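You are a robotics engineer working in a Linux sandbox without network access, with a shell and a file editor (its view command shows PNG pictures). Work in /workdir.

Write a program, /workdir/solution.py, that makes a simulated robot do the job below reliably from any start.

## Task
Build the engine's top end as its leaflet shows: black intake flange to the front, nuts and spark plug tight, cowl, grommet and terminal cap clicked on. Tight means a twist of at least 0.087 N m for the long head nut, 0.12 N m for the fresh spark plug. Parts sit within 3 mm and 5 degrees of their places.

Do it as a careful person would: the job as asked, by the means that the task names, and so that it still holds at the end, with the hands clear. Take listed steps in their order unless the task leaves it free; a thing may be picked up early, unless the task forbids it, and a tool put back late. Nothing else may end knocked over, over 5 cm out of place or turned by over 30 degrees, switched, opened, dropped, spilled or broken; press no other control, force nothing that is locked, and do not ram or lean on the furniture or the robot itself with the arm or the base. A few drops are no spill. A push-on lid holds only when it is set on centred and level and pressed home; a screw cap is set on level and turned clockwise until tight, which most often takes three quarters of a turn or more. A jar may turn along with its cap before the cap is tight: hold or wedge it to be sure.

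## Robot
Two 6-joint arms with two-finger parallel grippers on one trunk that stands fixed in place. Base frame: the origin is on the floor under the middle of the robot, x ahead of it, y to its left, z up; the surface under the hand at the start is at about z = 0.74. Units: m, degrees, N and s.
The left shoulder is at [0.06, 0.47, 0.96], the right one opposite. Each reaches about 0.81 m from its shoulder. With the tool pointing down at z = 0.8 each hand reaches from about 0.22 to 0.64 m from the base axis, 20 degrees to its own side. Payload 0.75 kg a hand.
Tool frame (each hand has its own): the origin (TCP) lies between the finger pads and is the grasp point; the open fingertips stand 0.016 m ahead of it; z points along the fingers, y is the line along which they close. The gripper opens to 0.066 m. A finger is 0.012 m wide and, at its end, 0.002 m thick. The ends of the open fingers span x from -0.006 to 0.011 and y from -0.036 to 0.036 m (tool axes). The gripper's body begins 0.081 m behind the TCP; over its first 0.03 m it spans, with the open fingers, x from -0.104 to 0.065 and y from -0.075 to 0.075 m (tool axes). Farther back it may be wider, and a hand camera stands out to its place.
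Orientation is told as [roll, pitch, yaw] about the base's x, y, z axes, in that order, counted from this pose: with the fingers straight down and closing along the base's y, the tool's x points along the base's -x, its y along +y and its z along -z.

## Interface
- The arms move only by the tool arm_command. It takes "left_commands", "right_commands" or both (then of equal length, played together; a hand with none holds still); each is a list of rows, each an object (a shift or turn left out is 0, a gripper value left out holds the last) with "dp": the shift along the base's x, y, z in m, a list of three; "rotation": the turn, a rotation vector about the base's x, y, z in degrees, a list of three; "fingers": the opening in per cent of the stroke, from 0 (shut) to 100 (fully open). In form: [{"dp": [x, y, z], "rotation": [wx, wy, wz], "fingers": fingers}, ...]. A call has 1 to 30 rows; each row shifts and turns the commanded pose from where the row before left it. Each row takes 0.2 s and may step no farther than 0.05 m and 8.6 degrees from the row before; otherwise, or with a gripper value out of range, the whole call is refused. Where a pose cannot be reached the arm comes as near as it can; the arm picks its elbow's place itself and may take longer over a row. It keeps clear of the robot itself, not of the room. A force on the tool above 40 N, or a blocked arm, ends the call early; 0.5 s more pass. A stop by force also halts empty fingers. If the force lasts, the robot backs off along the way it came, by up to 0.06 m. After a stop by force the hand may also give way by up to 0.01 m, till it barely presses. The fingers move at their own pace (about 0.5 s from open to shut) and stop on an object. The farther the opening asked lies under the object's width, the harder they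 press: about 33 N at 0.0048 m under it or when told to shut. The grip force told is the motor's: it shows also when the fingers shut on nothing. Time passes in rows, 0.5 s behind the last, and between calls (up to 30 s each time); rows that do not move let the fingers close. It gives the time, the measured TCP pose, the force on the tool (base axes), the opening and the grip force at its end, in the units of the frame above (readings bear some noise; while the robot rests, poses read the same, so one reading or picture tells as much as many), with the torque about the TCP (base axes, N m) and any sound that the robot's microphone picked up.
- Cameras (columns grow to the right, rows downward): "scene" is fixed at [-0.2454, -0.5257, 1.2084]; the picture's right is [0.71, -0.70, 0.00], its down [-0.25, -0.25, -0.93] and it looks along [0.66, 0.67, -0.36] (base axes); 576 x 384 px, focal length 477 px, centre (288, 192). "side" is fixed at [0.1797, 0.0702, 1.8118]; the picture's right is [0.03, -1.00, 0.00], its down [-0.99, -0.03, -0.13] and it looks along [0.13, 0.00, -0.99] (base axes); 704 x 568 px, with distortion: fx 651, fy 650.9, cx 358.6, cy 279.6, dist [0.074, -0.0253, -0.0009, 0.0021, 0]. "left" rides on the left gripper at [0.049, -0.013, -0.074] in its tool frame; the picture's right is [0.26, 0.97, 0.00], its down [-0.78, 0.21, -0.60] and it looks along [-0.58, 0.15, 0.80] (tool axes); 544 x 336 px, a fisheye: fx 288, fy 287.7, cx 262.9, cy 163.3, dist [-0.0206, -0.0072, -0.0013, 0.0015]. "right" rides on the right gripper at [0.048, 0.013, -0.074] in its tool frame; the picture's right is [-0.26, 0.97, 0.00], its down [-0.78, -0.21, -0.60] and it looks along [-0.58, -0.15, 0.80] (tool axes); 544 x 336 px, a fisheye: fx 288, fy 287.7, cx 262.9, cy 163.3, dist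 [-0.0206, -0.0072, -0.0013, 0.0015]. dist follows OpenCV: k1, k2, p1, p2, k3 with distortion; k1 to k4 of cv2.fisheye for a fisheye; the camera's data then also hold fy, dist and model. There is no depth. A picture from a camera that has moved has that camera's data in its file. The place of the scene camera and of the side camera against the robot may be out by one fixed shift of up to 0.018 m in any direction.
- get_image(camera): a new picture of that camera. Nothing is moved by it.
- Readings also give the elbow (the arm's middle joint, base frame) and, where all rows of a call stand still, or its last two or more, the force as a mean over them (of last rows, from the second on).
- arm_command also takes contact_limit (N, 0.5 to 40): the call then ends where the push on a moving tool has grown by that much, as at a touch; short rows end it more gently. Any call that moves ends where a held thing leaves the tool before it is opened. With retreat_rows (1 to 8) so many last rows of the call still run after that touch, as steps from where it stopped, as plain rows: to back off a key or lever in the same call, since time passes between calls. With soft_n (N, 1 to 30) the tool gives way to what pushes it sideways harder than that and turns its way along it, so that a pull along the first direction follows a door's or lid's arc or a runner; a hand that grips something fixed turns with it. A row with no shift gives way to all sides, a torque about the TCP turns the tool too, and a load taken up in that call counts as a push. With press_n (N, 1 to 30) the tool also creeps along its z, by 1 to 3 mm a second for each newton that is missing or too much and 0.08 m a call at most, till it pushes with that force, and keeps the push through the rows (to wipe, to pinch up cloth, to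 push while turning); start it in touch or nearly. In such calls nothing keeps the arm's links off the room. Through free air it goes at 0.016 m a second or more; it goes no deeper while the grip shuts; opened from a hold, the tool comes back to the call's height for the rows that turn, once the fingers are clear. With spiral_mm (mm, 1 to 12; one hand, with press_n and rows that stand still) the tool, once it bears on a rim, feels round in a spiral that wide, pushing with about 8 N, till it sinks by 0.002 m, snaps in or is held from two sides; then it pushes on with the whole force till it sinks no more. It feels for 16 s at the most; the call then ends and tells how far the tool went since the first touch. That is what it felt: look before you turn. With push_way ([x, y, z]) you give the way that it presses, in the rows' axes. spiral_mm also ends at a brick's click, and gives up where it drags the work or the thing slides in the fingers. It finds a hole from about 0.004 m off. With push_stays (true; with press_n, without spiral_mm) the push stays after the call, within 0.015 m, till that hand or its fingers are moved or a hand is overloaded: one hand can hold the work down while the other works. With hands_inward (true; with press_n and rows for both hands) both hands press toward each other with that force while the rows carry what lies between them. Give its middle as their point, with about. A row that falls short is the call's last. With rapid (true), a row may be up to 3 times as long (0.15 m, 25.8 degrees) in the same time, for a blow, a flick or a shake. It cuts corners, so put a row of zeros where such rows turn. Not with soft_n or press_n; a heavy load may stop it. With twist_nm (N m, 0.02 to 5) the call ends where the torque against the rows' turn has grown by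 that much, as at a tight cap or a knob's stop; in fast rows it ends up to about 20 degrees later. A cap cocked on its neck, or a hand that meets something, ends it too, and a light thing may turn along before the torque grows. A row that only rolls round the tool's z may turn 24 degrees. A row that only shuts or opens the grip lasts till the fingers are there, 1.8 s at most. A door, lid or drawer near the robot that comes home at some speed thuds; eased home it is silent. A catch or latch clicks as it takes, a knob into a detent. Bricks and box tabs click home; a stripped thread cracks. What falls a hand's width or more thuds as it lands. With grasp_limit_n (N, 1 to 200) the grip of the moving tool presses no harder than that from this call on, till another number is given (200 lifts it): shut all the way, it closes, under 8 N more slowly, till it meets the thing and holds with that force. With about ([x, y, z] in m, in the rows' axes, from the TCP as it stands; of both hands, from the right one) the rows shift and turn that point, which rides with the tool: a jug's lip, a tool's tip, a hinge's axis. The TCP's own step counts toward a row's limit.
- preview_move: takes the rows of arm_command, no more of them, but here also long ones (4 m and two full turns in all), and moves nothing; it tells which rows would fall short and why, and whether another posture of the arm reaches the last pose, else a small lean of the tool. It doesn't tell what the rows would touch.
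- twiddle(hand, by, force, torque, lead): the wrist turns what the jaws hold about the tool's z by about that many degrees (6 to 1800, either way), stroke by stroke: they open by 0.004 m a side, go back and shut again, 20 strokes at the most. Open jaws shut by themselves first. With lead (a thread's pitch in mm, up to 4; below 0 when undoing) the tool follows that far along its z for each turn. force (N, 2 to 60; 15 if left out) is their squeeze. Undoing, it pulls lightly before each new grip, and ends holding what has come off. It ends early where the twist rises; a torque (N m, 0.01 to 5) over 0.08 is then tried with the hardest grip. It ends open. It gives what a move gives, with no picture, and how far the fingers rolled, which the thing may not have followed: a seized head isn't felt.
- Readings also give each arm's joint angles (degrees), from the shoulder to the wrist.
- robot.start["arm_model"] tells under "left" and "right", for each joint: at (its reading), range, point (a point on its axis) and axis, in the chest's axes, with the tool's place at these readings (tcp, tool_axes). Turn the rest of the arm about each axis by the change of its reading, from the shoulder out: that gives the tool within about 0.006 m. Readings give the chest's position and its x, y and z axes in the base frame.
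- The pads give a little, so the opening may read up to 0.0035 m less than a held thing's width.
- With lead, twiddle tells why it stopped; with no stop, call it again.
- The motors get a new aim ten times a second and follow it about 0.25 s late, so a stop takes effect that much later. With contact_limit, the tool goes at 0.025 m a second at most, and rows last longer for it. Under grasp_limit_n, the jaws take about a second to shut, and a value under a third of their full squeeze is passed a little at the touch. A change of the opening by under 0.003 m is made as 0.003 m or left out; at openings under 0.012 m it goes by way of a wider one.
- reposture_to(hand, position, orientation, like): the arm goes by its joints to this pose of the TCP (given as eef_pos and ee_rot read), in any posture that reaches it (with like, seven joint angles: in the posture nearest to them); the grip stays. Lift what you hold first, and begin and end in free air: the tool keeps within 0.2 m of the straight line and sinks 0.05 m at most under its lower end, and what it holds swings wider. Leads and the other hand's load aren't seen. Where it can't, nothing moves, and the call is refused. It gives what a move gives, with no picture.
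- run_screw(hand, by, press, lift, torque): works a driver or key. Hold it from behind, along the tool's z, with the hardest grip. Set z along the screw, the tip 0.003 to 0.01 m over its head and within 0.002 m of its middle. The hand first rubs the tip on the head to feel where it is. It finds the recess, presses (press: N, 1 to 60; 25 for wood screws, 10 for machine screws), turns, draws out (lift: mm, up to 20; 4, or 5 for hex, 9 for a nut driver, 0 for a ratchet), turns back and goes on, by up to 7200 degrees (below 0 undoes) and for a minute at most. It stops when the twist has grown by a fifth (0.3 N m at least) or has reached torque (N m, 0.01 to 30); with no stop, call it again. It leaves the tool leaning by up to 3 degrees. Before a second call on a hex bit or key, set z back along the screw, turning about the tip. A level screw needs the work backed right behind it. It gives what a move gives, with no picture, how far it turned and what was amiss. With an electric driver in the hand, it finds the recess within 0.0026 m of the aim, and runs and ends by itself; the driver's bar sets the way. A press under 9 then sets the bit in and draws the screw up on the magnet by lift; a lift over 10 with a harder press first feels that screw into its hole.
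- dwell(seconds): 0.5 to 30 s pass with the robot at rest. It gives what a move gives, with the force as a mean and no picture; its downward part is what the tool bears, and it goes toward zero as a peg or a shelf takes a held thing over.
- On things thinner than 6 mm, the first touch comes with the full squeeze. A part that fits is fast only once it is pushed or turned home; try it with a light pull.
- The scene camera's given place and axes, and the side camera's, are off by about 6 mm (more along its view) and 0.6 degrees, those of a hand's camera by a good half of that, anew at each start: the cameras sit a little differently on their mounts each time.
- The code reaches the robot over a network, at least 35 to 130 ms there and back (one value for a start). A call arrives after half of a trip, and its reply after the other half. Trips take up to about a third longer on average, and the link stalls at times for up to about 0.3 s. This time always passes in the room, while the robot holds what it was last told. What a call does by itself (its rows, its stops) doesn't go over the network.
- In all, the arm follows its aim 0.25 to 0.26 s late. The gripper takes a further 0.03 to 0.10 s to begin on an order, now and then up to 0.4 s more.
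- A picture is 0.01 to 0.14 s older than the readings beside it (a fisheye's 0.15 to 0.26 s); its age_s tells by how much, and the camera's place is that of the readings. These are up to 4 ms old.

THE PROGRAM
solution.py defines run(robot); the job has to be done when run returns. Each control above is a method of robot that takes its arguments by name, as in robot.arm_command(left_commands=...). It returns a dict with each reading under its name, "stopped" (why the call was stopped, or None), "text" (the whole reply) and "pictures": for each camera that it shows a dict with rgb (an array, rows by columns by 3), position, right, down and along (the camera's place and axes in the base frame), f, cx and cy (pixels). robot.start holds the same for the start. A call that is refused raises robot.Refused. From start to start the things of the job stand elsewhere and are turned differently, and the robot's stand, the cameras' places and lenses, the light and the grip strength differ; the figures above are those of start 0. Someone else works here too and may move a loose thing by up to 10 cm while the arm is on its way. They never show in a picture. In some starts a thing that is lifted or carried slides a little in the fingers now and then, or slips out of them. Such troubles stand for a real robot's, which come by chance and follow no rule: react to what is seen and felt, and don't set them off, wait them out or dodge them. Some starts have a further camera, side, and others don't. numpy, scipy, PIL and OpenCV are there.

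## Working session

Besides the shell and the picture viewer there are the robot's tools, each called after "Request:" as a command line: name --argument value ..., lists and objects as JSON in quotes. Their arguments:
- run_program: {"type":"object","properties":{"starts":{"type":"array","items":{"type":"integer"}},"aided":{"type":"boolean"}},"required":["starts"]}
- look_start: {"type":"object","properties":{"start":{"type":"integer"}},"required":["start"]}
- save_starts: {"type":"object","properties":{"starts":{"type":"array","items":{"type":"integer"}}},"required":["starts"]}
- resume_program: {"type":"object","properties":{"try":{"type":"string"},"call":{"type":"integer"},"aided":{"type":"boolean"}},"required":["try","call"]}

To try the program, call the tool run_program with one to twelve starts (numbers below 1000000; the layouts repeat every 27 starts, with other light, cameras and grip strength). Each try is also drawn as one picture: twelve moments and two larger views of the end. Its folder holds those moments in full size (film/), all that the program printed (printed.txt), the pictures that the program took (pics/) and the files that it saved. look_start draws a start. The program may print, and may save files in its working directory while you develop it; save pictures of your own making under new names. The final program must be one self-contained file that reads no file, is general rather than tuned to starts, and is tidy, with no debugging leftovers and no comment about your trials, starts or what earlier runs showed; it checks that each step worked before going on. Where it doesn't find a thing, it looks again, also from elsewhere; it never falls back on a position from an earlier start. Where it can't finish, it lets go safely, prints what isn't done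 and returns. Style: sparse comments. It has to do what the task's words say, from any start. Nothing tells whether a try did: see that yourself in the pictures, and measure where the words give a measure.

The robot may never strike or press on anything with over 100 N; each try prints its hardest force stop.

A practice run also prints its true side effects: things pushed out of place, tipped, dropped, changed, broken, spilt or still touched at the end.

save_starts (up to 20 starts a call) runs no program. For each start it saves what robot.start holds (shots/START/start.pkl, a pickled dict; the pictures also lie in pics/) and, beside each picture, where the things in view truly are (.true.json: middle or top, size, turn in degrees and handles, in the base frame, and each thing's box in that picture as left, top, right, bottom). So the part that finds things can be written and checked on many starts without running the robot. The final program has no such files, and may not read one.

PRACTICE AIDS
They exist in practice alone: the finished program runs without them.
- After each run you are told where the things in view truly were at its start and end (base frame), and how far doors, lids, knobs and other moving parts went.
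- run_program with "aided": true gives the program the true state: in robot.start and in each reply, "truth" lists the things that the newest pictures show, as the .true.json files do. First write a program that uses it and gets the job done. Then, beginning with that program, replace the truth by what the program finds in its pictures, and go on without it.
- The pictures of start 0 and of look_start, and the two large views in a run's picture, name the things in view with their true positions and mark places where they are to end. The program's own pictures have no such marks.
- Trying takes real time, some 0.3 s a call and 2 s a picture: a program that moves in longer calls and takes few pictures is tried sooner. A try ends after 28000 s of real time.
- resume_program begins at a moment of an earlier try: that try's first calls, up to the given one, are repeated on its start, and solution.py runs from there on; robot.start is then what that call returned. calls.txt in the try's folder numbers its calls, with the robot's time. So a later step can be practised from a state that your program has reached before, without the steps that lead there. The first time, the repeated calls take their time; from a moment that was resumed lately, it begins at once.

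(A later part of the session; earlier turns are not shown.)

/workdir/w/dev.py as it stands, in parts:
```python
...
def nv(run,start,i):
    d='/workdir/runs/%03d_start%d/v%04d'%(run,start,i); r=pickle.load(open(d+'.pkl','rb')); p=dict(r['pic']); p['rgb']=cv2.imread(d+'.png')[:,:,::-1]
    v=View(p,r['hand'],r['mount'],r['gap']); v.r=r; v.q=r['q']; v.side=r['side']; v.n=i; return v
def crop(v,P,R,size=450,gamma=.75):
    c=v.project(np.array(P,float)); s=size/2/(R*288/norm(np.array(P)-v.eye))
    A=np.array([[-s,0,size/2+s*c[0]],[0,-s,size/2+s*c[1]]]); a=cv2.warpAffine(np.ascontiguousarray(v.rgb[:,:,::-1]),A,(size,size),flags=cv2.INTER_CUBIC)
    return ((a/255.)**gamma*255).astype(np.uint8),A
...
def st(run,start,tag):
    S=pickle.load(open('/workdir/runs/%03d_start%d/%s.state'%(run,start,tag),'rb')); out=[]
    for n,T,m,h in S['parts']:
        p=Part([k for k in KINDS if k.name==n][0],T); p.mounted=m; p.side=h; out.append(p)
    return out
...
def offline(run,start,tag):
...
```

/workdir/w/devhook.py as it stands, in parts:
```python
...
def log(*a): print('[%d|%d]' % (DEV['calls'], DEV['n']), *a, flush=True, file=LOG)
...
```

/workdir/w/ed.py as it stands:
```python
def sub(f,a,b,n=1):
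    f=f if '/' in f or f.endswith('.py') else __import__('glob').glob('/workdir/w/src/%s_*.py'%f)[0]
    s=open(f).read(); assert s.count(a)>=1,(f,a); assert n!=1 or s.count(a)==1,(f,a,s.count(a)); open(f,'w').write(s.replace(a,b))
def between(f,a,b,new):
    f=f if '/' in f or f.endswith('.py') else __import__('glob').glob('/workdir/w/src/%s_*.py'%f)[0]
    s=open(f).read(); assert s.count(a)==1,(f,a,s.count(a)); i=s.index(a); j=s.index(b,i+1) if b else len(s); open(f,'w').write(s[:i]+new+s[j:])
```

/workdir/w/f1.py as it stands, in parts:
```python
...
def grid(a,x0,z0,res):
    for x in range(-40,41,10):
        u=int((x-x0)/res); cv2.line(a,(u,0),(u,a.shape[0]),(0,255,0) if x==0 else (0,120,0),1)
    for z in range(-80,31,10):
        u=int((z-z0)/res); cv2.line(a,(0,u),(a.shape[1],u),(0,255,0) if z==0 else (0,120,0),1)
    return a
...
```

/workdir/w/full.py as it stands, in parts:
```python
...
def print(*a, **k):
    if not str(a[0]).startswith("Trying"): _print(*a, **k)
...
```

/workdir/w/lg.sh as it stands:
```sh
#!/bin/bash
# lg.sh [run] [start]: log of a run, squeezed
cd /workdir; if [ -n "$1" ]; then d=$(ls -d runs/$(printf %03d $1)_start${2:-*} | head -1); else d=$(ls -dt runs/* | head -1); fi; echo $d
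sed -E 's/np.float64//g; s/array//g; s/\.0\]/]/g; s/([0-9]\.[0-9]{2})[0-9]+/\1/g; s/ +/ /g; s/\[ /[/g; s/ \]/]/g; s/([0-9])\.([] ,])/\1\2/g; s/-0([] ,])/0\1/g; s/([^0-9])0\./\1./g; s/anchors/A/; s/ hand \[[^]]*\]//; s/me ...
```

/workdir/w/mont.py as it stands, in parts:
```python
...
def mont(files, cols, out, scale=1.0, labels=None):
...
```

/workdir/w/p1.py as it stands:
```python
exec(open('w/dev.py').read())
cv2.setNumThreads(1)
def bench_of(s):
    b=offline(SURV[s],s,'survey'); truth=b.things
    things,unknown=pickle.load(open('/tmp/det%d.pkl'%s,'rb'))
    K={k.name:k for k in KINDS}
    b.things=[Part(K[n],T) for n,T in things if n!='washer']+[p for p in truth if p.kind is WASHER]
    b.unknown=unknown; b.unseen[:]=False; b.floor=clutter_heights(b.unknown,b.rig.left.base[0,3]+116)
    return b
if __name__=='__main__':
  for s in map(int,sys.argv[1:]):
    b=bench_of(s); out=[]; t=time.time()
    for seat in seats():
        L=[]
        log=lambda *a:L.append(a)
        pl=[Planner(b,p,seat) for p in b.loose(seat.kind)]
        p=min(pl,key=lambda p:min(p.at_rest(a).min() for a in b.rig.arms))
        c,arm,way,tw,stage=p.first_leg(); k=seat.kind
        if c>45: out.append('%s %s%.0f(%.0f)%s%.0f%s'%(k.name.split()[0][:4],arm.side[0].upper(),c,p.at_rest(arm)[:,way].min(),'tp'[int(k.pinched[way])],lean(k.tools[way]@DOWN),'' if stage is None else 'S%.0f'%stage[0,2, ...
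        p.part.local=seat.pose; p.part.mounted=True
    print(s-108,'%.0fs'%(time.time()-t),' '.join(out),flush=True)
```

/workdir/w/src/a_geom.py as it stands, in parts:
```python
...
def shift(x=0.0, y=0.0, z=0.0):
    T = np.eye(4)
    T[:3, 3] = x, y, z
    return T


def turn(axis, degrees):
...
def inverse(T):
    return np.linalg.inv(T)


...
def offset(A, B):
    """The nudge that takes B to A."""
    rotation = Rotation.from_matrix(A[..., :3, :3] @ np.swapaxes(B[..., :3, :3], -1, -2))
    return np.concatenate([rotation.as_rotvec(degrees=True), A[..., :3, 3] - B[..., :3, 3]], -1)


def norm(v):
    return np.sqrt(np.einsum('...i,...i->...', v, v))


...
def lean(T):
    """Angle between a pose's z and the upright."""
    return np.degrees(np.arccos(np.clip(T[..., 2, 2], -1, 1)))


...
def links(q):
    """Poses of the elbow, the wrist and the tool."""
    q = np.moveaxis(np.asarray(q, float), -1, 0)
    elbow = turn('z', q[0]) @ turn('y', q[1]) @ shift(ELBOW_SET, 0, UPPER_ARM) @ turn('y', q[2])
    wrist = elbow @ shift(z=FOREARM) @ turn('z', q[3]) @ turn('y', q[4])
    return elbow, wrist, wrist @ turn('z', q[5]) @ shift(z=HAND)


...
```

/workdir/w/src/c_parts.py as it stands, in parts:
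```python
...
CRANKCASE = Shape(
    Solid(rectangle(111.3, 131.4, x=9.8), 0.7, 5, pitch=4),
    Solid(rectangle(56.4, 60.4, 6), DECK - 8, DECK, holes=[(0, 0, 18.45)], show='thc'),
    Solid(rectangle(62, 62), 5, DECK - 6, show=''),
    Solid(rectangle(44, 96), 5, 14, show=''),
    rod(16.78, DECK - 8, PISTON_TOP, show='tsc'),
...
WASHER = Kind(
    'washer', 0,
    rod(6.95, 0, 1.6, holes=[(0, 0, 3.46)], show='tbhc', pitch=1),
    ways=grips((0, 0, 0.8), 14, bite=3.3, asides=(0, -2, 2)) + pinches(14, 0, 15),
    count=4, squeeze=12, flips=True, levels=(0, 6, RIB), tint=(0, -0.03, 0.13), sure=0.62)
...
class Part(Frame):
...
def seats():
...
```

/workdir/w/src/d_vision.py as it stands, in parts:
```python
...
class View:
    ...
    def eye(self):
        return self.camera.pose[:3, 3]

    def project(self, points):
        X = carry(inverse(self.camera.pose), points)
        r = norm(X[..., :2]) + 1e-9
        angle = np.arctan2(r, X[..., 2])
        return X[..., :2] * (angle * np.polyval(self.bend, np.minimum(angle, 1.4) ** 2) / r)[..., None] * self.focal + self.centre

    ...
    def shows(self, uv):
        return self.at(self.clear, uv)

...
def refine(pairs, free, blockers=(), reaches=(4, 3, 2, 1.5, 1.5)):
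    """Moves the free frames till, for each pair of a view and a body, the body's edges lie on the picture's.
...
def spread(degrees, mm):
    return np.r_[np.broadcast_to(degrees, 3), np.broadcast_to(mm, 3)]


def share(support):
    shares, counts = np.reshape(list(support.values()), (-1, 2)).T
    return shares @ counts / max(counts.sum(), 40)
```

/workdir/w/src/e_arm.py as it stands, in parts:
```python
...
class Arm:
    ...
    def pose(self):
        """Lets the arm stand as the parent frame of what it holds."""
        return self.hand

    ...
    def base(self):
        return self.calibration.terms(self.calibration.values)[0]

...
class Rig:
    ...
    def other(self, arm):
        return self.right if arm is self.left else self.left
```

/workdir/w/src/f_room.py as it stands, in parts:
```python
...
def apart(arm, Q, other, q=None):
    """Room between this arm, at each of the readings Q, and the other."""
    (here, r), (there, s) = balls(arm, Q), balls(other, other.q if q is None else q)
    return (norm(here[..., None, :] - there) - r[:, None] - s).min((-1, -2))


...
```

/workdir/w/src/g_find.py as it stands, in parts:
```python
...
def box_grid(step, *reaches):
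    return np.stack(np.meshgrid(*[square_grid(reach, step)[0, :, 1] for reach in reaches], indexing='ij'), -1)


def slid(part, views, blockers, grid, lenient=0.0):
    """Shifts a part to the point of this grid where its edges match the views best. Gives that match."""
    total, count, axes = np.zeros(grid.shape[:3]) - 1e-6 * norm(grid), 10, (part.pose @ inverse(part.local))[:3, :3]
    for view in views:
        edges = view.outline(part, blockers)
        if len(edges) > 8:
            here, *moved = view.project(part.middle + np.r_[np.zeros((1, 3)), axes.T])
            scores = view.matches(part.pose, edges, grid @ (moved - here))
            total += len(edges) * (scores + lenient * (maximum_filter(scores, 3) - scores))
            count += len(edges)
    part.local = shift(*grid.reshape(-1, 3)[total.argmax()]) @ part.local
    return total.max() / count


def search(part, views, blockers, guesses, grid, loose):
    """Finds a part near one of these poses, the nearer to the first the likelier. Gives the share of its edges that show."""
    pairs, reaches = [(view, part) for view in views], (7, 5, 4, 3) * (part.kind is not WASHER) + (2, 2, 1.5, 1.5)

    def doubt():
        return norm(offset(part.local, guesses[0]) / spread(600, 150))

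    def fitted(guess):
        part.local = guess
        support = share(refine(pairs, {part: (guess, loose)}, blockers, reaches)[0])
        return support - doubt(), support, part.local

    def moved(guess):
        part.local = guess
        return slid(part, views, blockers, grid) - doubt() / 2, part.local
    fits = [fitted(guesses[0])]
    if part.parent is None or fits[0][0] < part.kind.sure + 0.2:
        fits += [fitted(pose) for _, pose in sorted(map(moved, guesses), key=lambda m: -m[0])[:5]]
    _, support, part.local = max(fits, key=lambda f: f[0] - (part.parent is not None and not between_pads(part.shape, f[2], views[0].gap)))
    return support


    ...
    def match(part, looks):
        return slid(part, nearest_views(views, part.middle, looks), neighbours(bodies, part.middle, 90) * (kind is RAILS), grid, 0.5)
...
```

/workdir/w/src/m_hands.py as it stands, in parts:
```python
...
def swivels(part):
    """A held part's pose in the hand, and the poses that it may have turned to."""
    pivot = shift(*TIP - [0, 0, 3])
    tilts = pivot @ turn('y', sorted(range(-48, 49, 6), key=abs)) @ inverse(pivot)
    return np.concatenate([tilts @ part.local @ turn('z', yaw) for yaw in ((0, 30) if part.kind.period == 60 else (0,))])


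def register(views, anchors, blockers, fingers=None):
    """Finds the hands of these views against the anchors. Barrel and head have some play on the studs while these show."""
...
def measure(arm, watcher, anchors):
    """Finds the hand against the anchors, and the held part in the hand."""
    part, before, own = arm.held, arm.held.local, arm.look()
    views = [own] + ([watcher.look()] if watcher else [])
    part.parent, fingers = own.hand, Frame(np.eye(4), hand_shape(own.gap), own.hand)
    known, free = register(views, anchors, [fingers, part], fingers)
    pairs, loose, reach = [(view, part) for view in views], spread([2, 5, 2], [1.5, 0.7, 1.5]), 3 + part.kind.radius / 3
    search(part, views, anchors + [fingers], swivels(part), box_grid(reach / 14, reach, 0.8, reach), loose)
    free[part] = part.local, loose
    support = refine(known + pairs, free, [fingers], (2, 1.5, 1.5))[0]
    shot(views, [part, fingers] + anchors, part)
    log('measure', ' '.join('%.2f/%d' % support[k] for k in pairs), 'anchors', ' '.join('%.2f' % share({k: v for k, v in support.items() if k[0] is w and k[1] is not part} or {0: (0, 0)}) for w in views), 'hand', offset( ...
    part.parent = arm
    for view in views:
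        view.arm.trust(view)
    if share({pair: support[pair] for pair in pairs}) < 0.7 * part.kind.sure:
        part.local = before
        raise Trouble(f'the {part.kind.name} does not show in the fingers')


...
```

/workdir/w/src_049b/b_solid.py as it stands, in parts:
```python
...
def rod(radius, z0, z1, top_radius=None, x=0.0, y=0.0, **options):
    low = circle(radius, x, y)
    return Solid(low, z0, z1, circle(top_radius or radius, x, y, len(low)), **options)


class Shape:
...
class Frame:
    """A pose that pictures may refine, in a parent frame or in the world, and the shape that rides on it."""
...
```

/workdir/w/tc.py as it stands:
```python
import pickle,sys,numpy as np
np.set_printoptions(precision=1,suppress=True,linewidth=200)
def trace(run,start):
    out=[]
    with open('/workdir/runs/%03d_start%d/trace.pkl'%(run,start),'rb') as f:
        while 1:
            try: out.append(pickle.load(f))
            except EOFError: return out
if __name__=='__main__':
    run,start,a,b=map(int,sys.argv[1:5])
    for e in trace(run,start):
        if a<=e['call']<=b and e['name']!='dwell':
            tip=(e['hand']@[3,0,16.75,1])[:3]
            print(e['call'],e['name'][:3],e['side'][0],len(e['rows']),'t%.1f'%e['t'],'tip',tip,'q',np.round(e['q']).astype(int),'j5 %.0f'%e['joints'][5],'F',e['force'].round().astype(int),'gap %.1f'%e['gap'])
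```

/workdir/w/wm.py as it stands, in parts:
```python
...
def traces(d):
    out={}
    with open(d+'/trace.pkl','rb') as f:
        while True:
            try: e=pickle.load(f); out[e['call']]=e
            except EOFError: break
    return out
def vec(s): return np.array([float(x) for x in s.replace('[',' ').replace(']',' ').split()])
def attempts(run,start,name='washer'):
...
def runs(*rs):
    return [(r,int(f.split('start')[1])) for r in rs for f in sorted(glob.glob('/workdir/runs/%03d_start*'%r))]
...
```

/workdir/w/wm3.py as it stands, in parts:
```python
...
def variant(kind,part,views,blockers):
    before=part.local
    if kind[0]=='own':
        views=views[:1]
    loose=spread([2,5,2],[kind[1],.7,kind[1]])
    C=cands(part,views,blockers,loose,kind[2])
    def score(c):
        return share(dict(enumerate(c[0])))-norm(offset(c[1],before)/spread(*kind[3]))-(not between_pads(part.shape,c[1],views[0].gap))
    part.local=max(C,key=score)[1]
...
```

```bash
cd /workdir; cat > w/e1.py <<'EOF'
import sys; sys.path.insert(0,'w')
from ed import *
sub('g','''def slid(part, views, blockers, grid, lenient=0.0):
    """Shifts a part to the point of this grid where its edges match the views best. Gives that match."""
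    total, count, axes = np.zeros(grid.shape[:3]) - 1e-6 * norm(grid), 10, (part.pose @ inverse(part.local))[:3, :3]''',
'''def slid(part, views, blockers, grid, lenient=0.0, far=1e6):
    """Shifts a part to the point of this grid where its edges match the views best, and not too far. Gives that match."""
    total, count, axes = np.zeros(grid.shape[:3]), 10, (part.pose @ inverse(part.local))[:3, :3]''')
sub('g','''    part.local = shift(*grid.reshape(-1, 3)[total.argmax()]) @ part.local
    return total.max() / count''','''    best = (total / count - norm(grid) / far).argmax()
    part.local = shift(*grid.reshape(-1, 3)[best]) @ part.local
    return total.flat[best] / count''')
sub('g','''    pairs, reaches = [(view, part) for view in views], (7, 5, 4, 3) * (part.kind is not WASHER) + (2, 2, 1.5, 1.5)

    def doubt():
        return norm(offset(part.local, guesses[0]) / spread(600, 150))
''','''    pairs, reaches = [(view, part) for view in views], (7, 5, 4, 3, 2, 2) * (part.kind is not WASHER) + (1.5, 1.5)
    far = 3.6 * max(part.kind.radius, part.kind.height) if part.parent else 150

    def doubt():
        return norm(offset(part.local, guesses[0]) / spread(300, far))
''')
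sub('g','return slid(part, views, blockers, grid) - doubt() / 2','return slid(part, views, blockers, grid, far=1.5 * far) - doubt() / 1.5')
sub('m',"spread([2, 5, 2], [1.5, 0.7, 1.5]), 3 + part.kind.radius / 3","spread([2, 5, 2], [give, 0.7, give]), 3 + part.kind.radius / 3")
sub('m',"    pairs, loose, reach = [(view, part)","    give = 0.3 if part.kind is WASHER else 1.5\n    pairs, loose, reach = [(view, part)")
sub('m',"support = refine(known + pairs, free, [fingers], (2, 1.5, 1.5))[0]","support = refine(known + pairs, free, [fingers], (1.5, 1.5, 1.5))[0]")
EOF
python w/e1.py; python - <<'EOF'
s=open('/workdir/w/wm3.py').read()
s=s.replace("    if kind[0]=='own':","""    if kind[0]=='src':
        loose=spread([2,5,2],[.3,.7,.3]); search(part,views,blockers,swivels(part),box_grid(5.3/14,5.3,.8,5.3),loose)
        SUP.append(share(refine([(v,part) for v in views],{part:(part.local,loose)},blockers,kind[1])[0])); return
    if kind[0]=='own':""").replace("V=eval","SUP=[]; V=eval")+"\nprint(np.sort(SUP)[:20].round(2))\n"
open('/workdir/w/wm3.py','w').write(s)
EOF
export OMP_NUM_THREADS=1; time (python w/wm3.py "[('src',(1.5,1.5,1.5))]" v & python w/wm3.py "[('src',(1.5,))]"; wait)
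```

```text
('src', (1.5, 1.5, 1.5)) 277 lat rms 0.66 >1.2 9 >1.8 3 | z rms 0.51 >1.3 7 >2.2 1 | lean rms 4.4 >12 6
[[  1.2   2.4  -1.4  -1.4  49.  162.  115. ]
 [  0.   -0.6   1.5  16.2  49.  162.  166. ]
 [ -0.   -0.5   1.7  18.9  49.  162.  168. ]
 [  0.2  -0.6   0.3  24.3  49.  162.  170. ]
 [  1.2   0.3  -1.8 -35.8  49.  170.  168. ]
 [  2.4   1.   -1.   25.3  49.  170.  170. ]
 [  2.6   0.6  -2.9  -5.6  49.  170.  172. ]]
[0.2  0.27 0.28 0.29 0.42 0.42 0.42 0.43 0.43 0.44 0.45 0.46 0.47 0.47 0.48 0.48 0.48 0.48 0.48 0.48]
('src', (1.5,)) 277 lat rms 0.66 >1.2 10 >1.8 3 | z rms 0.51 >1.3 8 >2.2 1 | lean rms 4.4 >12 7
[0.09 0.3  0.3  0.33 0.4  0.41 0.42 0.43 0.44 0.44 0.44 0.44 0.45 0.45 0.46 0.46 0.46 0.47 0.47 0.48]
real	0m57.623s
user	1m51.940s
sys	0m1.569s
```

```bash
cd /workdir; cat > w/wc.py <<'EOF'
__name__='x'; exec(open('/workdir/w/wm.py').read())
def test(seat,views,stack):
    part=Part(WASHER,seat.pose); level=seat.pose
    guesses=[level]+[level @ turn('z', way) @ turn('y', angle) @ turn('z', -way) for angle in (18, 33) for way in range(0, 360, 45)]
    stack=stack+[Frame(seat.pose,Shape(rod(4.4,-.5,12)))]
    out=[]
    for g,grid in ((guesses[:1],box_grid(.4,.8,.8,.4)+[0,0,.8]),(guesses,box_grid(0.4, .8, .8, 4.4) + [0, 0, 4.6])):
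        s=search(part,views,stack,[shift(z=.8)@x for x in g] if len(g)==1 else g,grid-[0,0,.8*(len(g)==1)],spread([2,2,5],.4))
        sup=refine([(v,part) for v in views],{},stack,(1.5,))[0]
        out.append('%.2f(%s) z%.0f l%.0f'%(s,' '.join('%.2f/%d'%x for x in sup.values()),part.foot-seat.z,lean(part.pose)))
    return ' || '.join(out)
for run,start in runs(50,52)[int(sys.argv[1])::2]:
    for a in attempts(run,start):
        C=[c for c in a['C'] if c[2].startswith('check')]
        if not C: continue
        c,n,s=C[-1]; k=4 if len(a['C'])>1 and 'doubt 0.00' not in a['C'][0][2] else 2
        views=[nv(run,start,i) for i in range(n-k,n)]; parts=[p for p in st(run,start,a['tag']) if p.mounted]; stack=[Frame(np.eye(4),CRANKCASE)]+parts
        register(views,stack,[]); S=seats(); t=re.search(r'TRUE(\[.*?\]).*tilt (\S+)',s)
        print('P' if t and norm(vec(t[1])[:2]-S[a['seat']].pose[:2,3])<3 else 'N',run,start,n,test(S[a['seat']],views,stack),t and (vec(t[1])[2],t[2]))
        if a['seat']<7 and k==4 and run==52 and start!=250: print('N',run,start,n,test(S[a['seat']+1],views,stack))
EOF
export OMP_NUM_THREADS=1; (python w/wc.py 0 & python w/wc.py 1; wait) | sort -k1,1 -k5,5 | sed -E 's/0\././g; s/np.float64//' | head -36
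```

```text
N 52 245 132 .08(.12/51 .02/51 .02/49 .13/52) z1 l1 || .14(.18/51 .08/49 .12/51 .19/48) z2 l18
N 52 249 118 .09(.00/0 .17/29 .05/56 .00/0) z2 l0 || .23(.00/0 .19/52 .31/35 .20/15) z9 l17
N 52 263 122 .16(.00/0 .18/39 .16/51 .00/0) z1 l1 || .39(.00/0 .32/50 .50/50 .00/2) z6 l34
N 52 243 117 .17(.00/0 .20/25 .17/54 .00/0) z1 l1 || .25(.00/0 .27/37 .39/38 .12/8) z5 l32
N 52 253 131 .18(.00/0 .25/36 .18/51 .00/0) z1 l1 || .27(.00/0 .23/30 .27/45 .00/0) z1 l18
N 52 252 142 .18(.12/52 .31/52 .12/52 .20/49) z1 l1 || .20(.10/59 .47/51 .31/49 .04/51) z5 l17 ((148.0), '180')
N 52 267 197 .23(.20/46 .22/51 .67/6 .22/49) z1 l1 || .15(.16/45 .17/52 .00/2 .18/50) z0 l1
N 52 252 142 .30(.00/0 .00/0 .50/4 .29/52) z1 l1 || .32(.00/0 .00/0 .83/6 .25/51) z1 l1
P 52 267 157 .24(.26/53 .28/53) z1 l1 || .22(.18/56 .33/55) z3 l1 ((154.0), '73')
P 52 250 132 .35(.14/56 .25/51 .72/50 .39/23) z0 l0 || .36(.11/54 .24/51 .70/50 .55/22) z0 l1 ((148.0), '0')
P 52 267 197 .39(.50/52 .26/35 .47/55 .28/53) z0 l1 || .39(.45/49 .22/27 .37/51 .47/45) z-0 l2 ((146.0), '0')
P 52 250 145 .40(.42/48 .29/51 .53/49 .41/29) z1 l2 || .45(.51/49 .44/39 .49/41 .40/30) z1 l17 ((148.0), '0')
P 50 222 134 .46(.43/51 .35/51 .69/51 .48/21) z0 l2 || .52(.53/51 .31/51 .71/51 .43/23) z0 l3 ((148.0), '0')
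P 50 216 141 .46(.56/41 .52/52) z1 l2 || .57(.56/36 .60/52) z0 l1 ((148.0), '0')
P 52 267 146 .46(.57/49 .43/42) z1 l2 || .68(.58/48 .77/39) z-0 l1 ((146.0), '0')
P 52 249 118 .47(.65/49 .29/52 .73/51 .32/22) z0 l2 || .56(.73/49 .31/51 .75/51 .27/22) z0 l1 ((148.0), '0')
P 50 223 173 .49(.47/49 .51/51) z1 l1 || .63(.53/49 .73/52) z0 l3 ((148.0), '0')
P 50 222 165 .49(.59/49 .32/25) z1 l1 || .58(.59/49 .60/25) z-0 l1 ((148.0), '0')
P 52 253 131 .50(.46/35 .48/52 .69/49 .20/25) z0 l0 || .54(.51/35 .47/51 .71/49 .32/22) z0 l0 ((148.0), '0')
P 52 252 120 .50(.61/51 .57/51) z0 l1 || .63(.71/49 .63/52) z0 l0 ((148.0), '0')
P 52 245 157 .51(.65/49 .45/40) z0 l1 || .58(.63/51 .53/38) z0 l2 ((148.0), '0')
P 52 263 122 .52(.32/28 .55/49 .71/51 .35/20) z0 l2 || .50(.19/27 .52/50 .63/51 .42/19) z0 l1 ((148.0), '0')
P 52 253 167 .52(.65/49 .57/51) z1 l1 || .68(.78/49 .59/51) z1 l2 ((148.0), '0')
P 52 264 116 .53(.45/40 .67/52) z0 l1 || .58(.42/36 .67/52) z0 l1 ((148.0), '0')
P 52 251 136 .54(.61/51 .42/31) z1 l0 || .65(.67/51 .64/25) z-0 l4 ((148.0), '0')
P 52 245 143 .54(.61/54 .53/51) z0 l1 || .55(.58/52 .57/51) z0 l1 ((148.0), '0')
P 52 245 119 .55(.39/38 .75/51) z1 l1 || .55(.30/33 .71/51) z0 l0 ((148.0), '0')
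P 52 257 155 .55(.43/28 .59/51 .39/23 .69/49) z0 l2 || .55(.39/28 .59/51 .39/23 .67/49) z0 l2 ((148.0), '0')
P 50 216 158 .55(.62/48 .44/25 .44/52 .71/52) z1 l1 || .52(.58/48 .28/25 .50/52 .71/52) z1 l0 ((148.0), '0')
P 52 249 146 .55(.65/51 .54/50) z0 l1 || .71(.92/51 .50/50) z0 l1 ((148.0), '0')
P 50 233 192 .55(.67/51 .53/51) z1 l1 || .64(.69/51 .56/52) z0 l1 ((148.0), '0')
P 52 243 117 .56(.24/46 .67/52 .82/49 .44/25) z0 l1 || .60(.35/46 .69/52 .80/49 .52/25) z0 l1 ((148.0), '0')
P 52 250 170 .56(.75/51 .58/26) z0 l1 || .73(.78/51 .68/25) z-0 l1 ((148.0), '0')
P 52 245 132 .57(.71/51 .34/35 .67/49 .57/49) z1 l1 || .54(.75/51 .19/36 .66/50 .51/49) z0 l1 ((148.0), '0')
P 50 240 162 .57(.75/51 .47/49) z1 l1 || .66(.73/49 .62/50) z0 l2 ((148.0), '0')
P 52 251 150 .58(.67/49 .49/51) z0 l1 || .61(.69/49 .53/51) z0 l1 ((148.0), '0')
```

```bash
cd /workdir; cat runs/049_*/log.txt runs/05[012]_*/log.txt | grep "\] check" | sed -E 's/^[^ ]+ check ([a-z ]+) ([.0-9]+) .*/\1:\2/' | sort | awk -F: '{a[$1]=a[$1]" "$2; n[$1]++} END{for(k in a) print k, n[k], substr(a[k],1,50)}'; cat runs/049_*/log.txt runs/05[012]_*/log.txt | grep "\] examine" | sed -E 's/np.float64//g; s/^[^ ]+ examine ([a-z ]+) (left|right) \[\(\(([.0-9]+)\).*\), ([0-9]+)\)\] .*/\1:\3:\4/' | grep : | awk -F: '{print $1 ($3>20?" tilted":"") ":" $2}' | sort | awk -F: '{a[$1]=a[$1]" "$2; n[$1]++} END{for(k in a) print "ex",k, n[k], substr(a[k],1,70)}'; cat runs/049_*/log.txt runs/05[012]_*/log.txt | awk '/=== deliver/{k=$5 $6} /\] measure/{split($3,a,"/"); split($4,b,"/"); if (b[2]) printf "%s:%.2f\n", k, (a[1]*a[2]+b[1]*b[2])/(a[2]+b[2])}' | sed 's/t=[0-9]*//' | sort | awk -F: '{a[$1]=a[$1]" "$2; n[$1]++} END{for(k in a) print "M",k, n[k], substr(a[k],1,50)}'
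```

```text
terminal cap 2  0.69 0.71
barrel 30  0.54 0.55 0.59 0.59 0.60 0.64 0.66 0.68 0.69 0.69
washer 71  0.23 0.25 0.27 0.28 0.29 0.30 0.32 0.33 0.34 0.35
spark plug 19  0.54 0.60 0.60 0.63 0.66 0.66 0.66 0.67 0.68 0.69
nut 66  0.43 0.46 0.48 0.60 0.64 0.64 0.65 0.65 0.65 0.66
base gasket 31  0.49 0.59 0.61 0.61 0.62 0.62 0.63 0.64 0.65 0.67
copper gasket 28  0.54 0.54 0.57 0.59 0.63 0.65 0.65 0.66 0.66 0.66
head 29  0.56 0.58 0.59 0.61 0.61 0.63 0.63 0.64 0.64 0.64
grommet 4  0.67 0.81 0.81 0.83
cowl 10  0.63 0.64 0.68 0.69 0.72 0.76 0.77 0.78 0.79 0.83
ex terminal cap 2  0.87 0.92
ex barrel 42  0.8 0.81 0.85 0.85 0.85 0.86 0.86 0.86 0.86 0.87 0.87 0.87 0.87 0.88 
ex washer 731  0.67 0.7 0.7 0.71 0.71 0.71 0.73 0.74 0.74 0.74 0.74 0.75 0.75 0.75 0
ex spark plug 17  0.63 0.64 0.64 0.64 0.65 0.65 0.66 0.66 0.68 0.68 0.71 0.71 0.72 0.73
ex nut 48  0.6 0.66 0.66 0.71 0.72 0.73 0.73 0.75 0.75 0.75 0.76 0.76 0.77 0.77 
ex nut tilted 20  0.48 0.54 0.6 0.7 0.7 0.74 0.74 0.74 0.76 0.76 0.77 0.79 0.79 0.81 0.
ex washer tilted 12  0.44 0.45 0.47 0.5 0.54 0.62 0.65 0.66 0.7 0.71 0.74 0.9
ex spark plug tilted 3  0.68 0.7 0.76
ex base gasket 37  0.91 0.93 0.93 0.93 0.93 0.94 0.94 0.94 0.94 0.94 0.94 0.94 0.95 0.95
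ex copper gasket 40  0.91 0.92 0.93 0.94 0.94 0.95 0.95 0.95 0.95 0.95 0.95 0.95 0.95 0.95
ex head 29  0.72 0.72 0.72 0.76 0.78 0.78 0.78 0.79 0.79 0.79 0.79 0.79 0.8 0.8 0
ex grommet 4  0.9 0.91 0.97 0.97
ex cowl 8  0.81 0.81 0.86 0.86 0.86 0.88 0.88 0.88
M sparkplug 48  0.48 0.54 0.54 0.57 0.58 0.59 0.60 0.60 0.61 0.61
M barrel 176  0.44 0.44 0.45 0.45 0.46 0.46 0.46 0.46 0.46 0.46
M washer 279  0.32 0.32 0.38 0.38 0.45 0.45 0.45 0.46 0.47 0.47
M nut 166  0.52 0.56 0.56 0.57 0.58 0.59 0.60 0.60 0.61 0.61
M terminalcap 8  0.71 0.71 0.72 0.73 0.73 0.74 0.75 0.75
M coppergasket 137  0.29 0.36 0.37 0.41 0.43 0.47 0.49 0.50 0.54 0.57
M basegasket 156  0.61 0.61 0.63 0.64 0.64 0.65 0.65 0.66 0.67 0.67
M head 123  0.48 0.50 0.51 0.52 0.53 0.53 0.53 0.54 0.54 0.55
M grommet 7  0.47 0.61 0.68 0.69 0.71 0.73 0.83
M cowl 55  0.52 0.56 0.58 0.60 0.61 0.62 0.62 0.63 0.64 0.64
```

```bash
cd /workdir; ls /tmp/det*.pkl | wc -l; export OMP_NUM_THREADS=1; time (python w/p1.py $(seq 108 2 134) & python w/p1.py $(seq 109 2 133); wait) 2>&1 | sort -n | sed -E 's/ (wash|barr) [LR][4-9][0-9]\([0-9]+\)[tp][0-9]+(S[0-9]+)?//g'
```

```text
27
0 66s wash R253(200)p6S15
1 34s nut R72(36)t66 nut R60(32)t72
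2 43s nut R99(48)t54S0 nut R189(121)t60S0 nut R121(70)t66 term R113(103)t78
3 42s nut R54(31)t72 term R126(66)t126S9
4 20s nut R73(37)t66 grom R53(50)t42
5 19s nut R50(37)t60 spar R134(118)t60
6 69s nut R51(35)t66
7 48s base L214(1)t0S0 wash R253(198)p6S15 nut R55(40)t48
8 60s nut R97(40)t54S0 spar R195(146)t72
9 41s wash R155(110)p0S15 nut R47(30)t66 nut R56(37)t66 term R110(52)t132S9
10 30s nut R117(47)t60S0
11 55s nut L54(40)t66 grom R64(64)t48
12 39s nut R60(53)t48 nut R77(73)t48
13 33s nut R92(54)t48
14 31s nut R50(4)t12S0 nut L66(45)t48 spar L45(43)t42
15 43s nut L60(40)t72 nut R103(50)t72 grom R165(164)t48
16 36s nut R46(30)t66 nut R59(38)t48 nut R61(34)t66
17 46s nut R62(6)t18S0 nut R103(67)t54 spar R187(164)t54 cowl R57(3)t6S0
18 16s nut R66(44)t48
19 29s
20 33s nut R109(36)t72 nut R135(67)t60S0 spar R47(45)t48
21 37s wash R272(217)p12S15 nut R62(33)t66
22 33s nut R65(33)t60
23 32s nut R58(42)t66
24 72s wash R114(5)t12S0 wash R286(244)p34S15 nut R47(10)t30S0 nut L52(41)t60
25 35s spar L100(70)t54
26 29s term R47(39)t78
real	9m38.514s
user	16m55.487s
sys	0m40.875s
```

```bash
cd /workdir; python w/tc.py 52 264 1076 1096 | cut -c1-110; w/lg.sh 52 264 | grep "^\[10[89]" | cut -c1-140
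```

```text
1077 rep r 0 t1376.8 tip [ 21.1 -19.4 181.6] q [ 34  64  30  61  87 -98] j5 87 F [-6 -4  0] gap 9.0
1078 rep r 0 t1377.8 tip [ 18.9 -20.3 176.9] q [ 34  68  22  57  91 -99] j5 91 F [-5 -3  0] gap 9.0
1082 rep r 0 t1380.6 tip [ 18.3 -22.3 172.2] q [  34   69   23   62   91 -106] j5 91 F [-5 -2  0] gap 9.0
1083 rep r 0 t1381.4 tip [ 19.2 -22.2 170.6] q [  34   70   23   62   91 -106] j5 91 F [ 0  0 -1] gap 9.0
1084 rep r 0 t1382.2 tip [ 19.9 -21.8 168.5] q [  34   69   24   62   90 -108] j5 90 F [ 1 -2  1] gap 9.0
1085 arm r 9 t1384.6 tip [ 19.8 -22.9 162.5] q [  44   33   95  109   26 -132] j5 26 F [ 2  1 -2] gap 9.0
1089 rep r 0 t1387.8 tip [ 18.9 -24.7 163.4] q [  45   32   96  110   25 -132] j5 24 F [ 7  8 -5] gap 9.0
1090 rep r 0 t1388.6 tip [ 18.6 -25.  163.6] q [  45   32   95  107   24 -129] j5 24 F [ 10  13 -11] gap 9.0
1091 rep r 0 t1390.2 tip [ 30.7   2.2 185.8] q [  43   37   83   86   31 -111] j5 31 F [ 4  4 -2] gap 0.0
1092 arm r 2 t1391.4 tip [ 30.    1.8 187.8] q [  43   36   84   86   31 -111] j5 31 F [ 3  3 -2] gap 16.9
1093 rep r 0 t1392.2 tip [ 30.7   1.2 192. ] q [  43   36   84   85   30 -110] j5 30 F [ 3  1 -2] gap 16.9
1094 rep r 0 t1393.0 tip [ 29.4   0.  203. ] q [  43   34   83   82   30 -106] j5 30 F [ 0  0 -2] gap 16.9
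1095 rep r 0 t1393.9 tip [ 28.6   1.2 217.8] q [  43   33   82   79   31 -103] j5 31 F [ 0  1 -3] gap 16.9
1096 arm r 17 t1398.1 tip [-116.2 -393.3  286. ] q [ 21 -15 110   0  82   1] j5 82 F [4 2 2] gap 16.9
[1081|205] M .62/47 .70/130 A .55 .66 grip [3.1 1.6 -.5 .3 -.4 -.1] at [20.2 -19.9 165.7] lean 5.3 gap 9.0 F [-5 -3 1] TRUE[19 -20 174] err[
[1083|205] hover [6.5 -6.1 -.1 .3 .1 3.8]
[1088|207] M .56/52 .56/126 A .26 .69 grip [-1.3 3.9 .1 -1.2 0 2.8] at [21.4 -21.2 153.2] lean 3.6 gap 9.0 F [2 1 -2] TRUE[20 -20 162] err[1
[1091|207] STOP reposture_to stopped (right hand): the held thing left the tool; the commanded pose is now the Md one []
[1091|207] TROUBLE the nut slipped from the fingers
[1095|207] === deliver 11 nut t=1394 real 2190
```

```bash
cd /workdir; cat > w/t7.py <<'EOF'
__name__='x'; exec(open('/workdir/w/wm.py').read())
for run,start in runs(int(sys.argv[1])):
    d='/workdir/runs/%03d_start%d'%(run,start); tr=traces(d); tag=sorted(glob.glob(d+'/c*.state'))[0].split('/')[-1][:-6]
    b=offline(run,start,tag); last={}; t0=0; lo=(999,0)
    ref=[int(re.match(r'\[(\d+)',l)[1]) for l in open(d+'/log.txt') if 'REFUSED' in l]
    for c,e in sorted(tr.items()):
        if e['name']!='dwell':
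            prev=last.get(e['side']); last[e['side']]=e['q']
            if len(last)==2 and c>190:
                a=getattr(b.rig,e['side']); o=b.rig.other(a); g=apart(a,e['q'],o,last[o.side]); lo=min(lo,(round(g),c))
                if e['name']=='reposture_to' and e['t']-t0>1.45 and abs(e['q']-prev).max()<25 and tr.get(c-1,{}).get('name')=='reposture_to' or c in ref[:3]:
                    el,wr,_=(a.base@T for T in links(e['q']))
                    print(start,c,'dt %.1f'%(e['t']-t0),e['side'],e['q'].round(),'dq %.0f'%abs(e['q']-prev).max(),'apart %.0f'%g,'like',np.round(e['opts'].get('like',[])),'wrist',wr[:3,3].round())
        t0=e['t']
    print(start,'least',lo)
EOF
OMP_NUM_THREADS=1 python w/t7.py 52 | sed 's/\. / /g; s/  */ /g'
```

```text
243 least (7, 317)
245 least (14, 1106)
249 1214 dt 0.8 right [ 41 26 111 140 30 -149.] dq 1 apart 13 like [ 41 24 0 111 140 31 -149.] wrist [ -77 -197 241.]
249 least (-8, 424)
250 least (14, 865)
251 least (3, 916)
252 least (15, 826)
253 least (7, 1099)
257 519 dt 1.8 right [50 62 31 -5 35 4.] dq 24 apart 30 like [49 61 0 30 -5 35 4.] wrist [ -98 -100 297.]
257 1030 dt 1.9 left [-42 32 81 23 21 147.] dq 3 apart 15 like [ 42 31 0 81 -23 21 -147.] wrist [-122 61 324.]
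257 1031 dt 1.2 left [-39 32 82 2 18 175.] dq 28 apart 16 like [] wrist [-109 78 320.]
257 least (7, 1243)
260 least (43, 234)
263 least (5, 861)
264 753 dt 1.5 right [ 47 23 124 18 28 110.] dq 1 apart 478 like [ 48 24 0 123 18 27 110.] wrist [-148 -264 227.]
264 1091 dt 1.6 right [ 43 37 83 86 31 -111.] dq 21 apart 21 like [ 33 69 0 24 66 91 -107.] wrist [ -17 -184 283.]
264 least (13, 588)
267 least (16, 253)
```

```bash
cd /workdir; OMP_NUM_THREADS=1 python - <<'EOF'
exec(open('w/dev.py').read())
b=offline(52,260,'c317'); ims=[]
V=[nv(52,260,i) for i in range(65,110) if os.path.exists('runs/052_start260/v%04d.pkl'%i)]
P=np.array([-9,104,32.])
print([t for t in V[0].r['truth'] if 'barrel' in t['name']])
V=sorted(V,key=lambda v:norm(v.eye-P)); V=[v for v in V if v.shows(v.project(P[None])).all()]
for v in V[:3]+V[6:30:5]: ims.append(crop(v,P,60,380)[0]); print(v.n,v.eye.round())
V=[nv(52,260,i) for i in (60,62,63)]+[nv(52,267,66)]
for v in V[:3]: ims.append(crop(v,[86,180,24],60,380)[0])
ims.append(crop(V[3],[0,0,195],60,380)[0])
mont(ims,4,'w/m.png',1)
EOF
```

```text
[{'name': 'cylinder barrel', 'centre': [0.581, 0.134, 0.772], 'size': [0.064, 0.064, 0.048], 'yaw': 154.0, 'tilt': 90, 'foot_top_z': [0.74, 0.804]}]
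67 [-58. 167. 234.]
106 [-136.  127.  239.]
73 [-89. 154. 263.]
75 [-14. 291. 243.]
77 [-174. -134.  264.]
```

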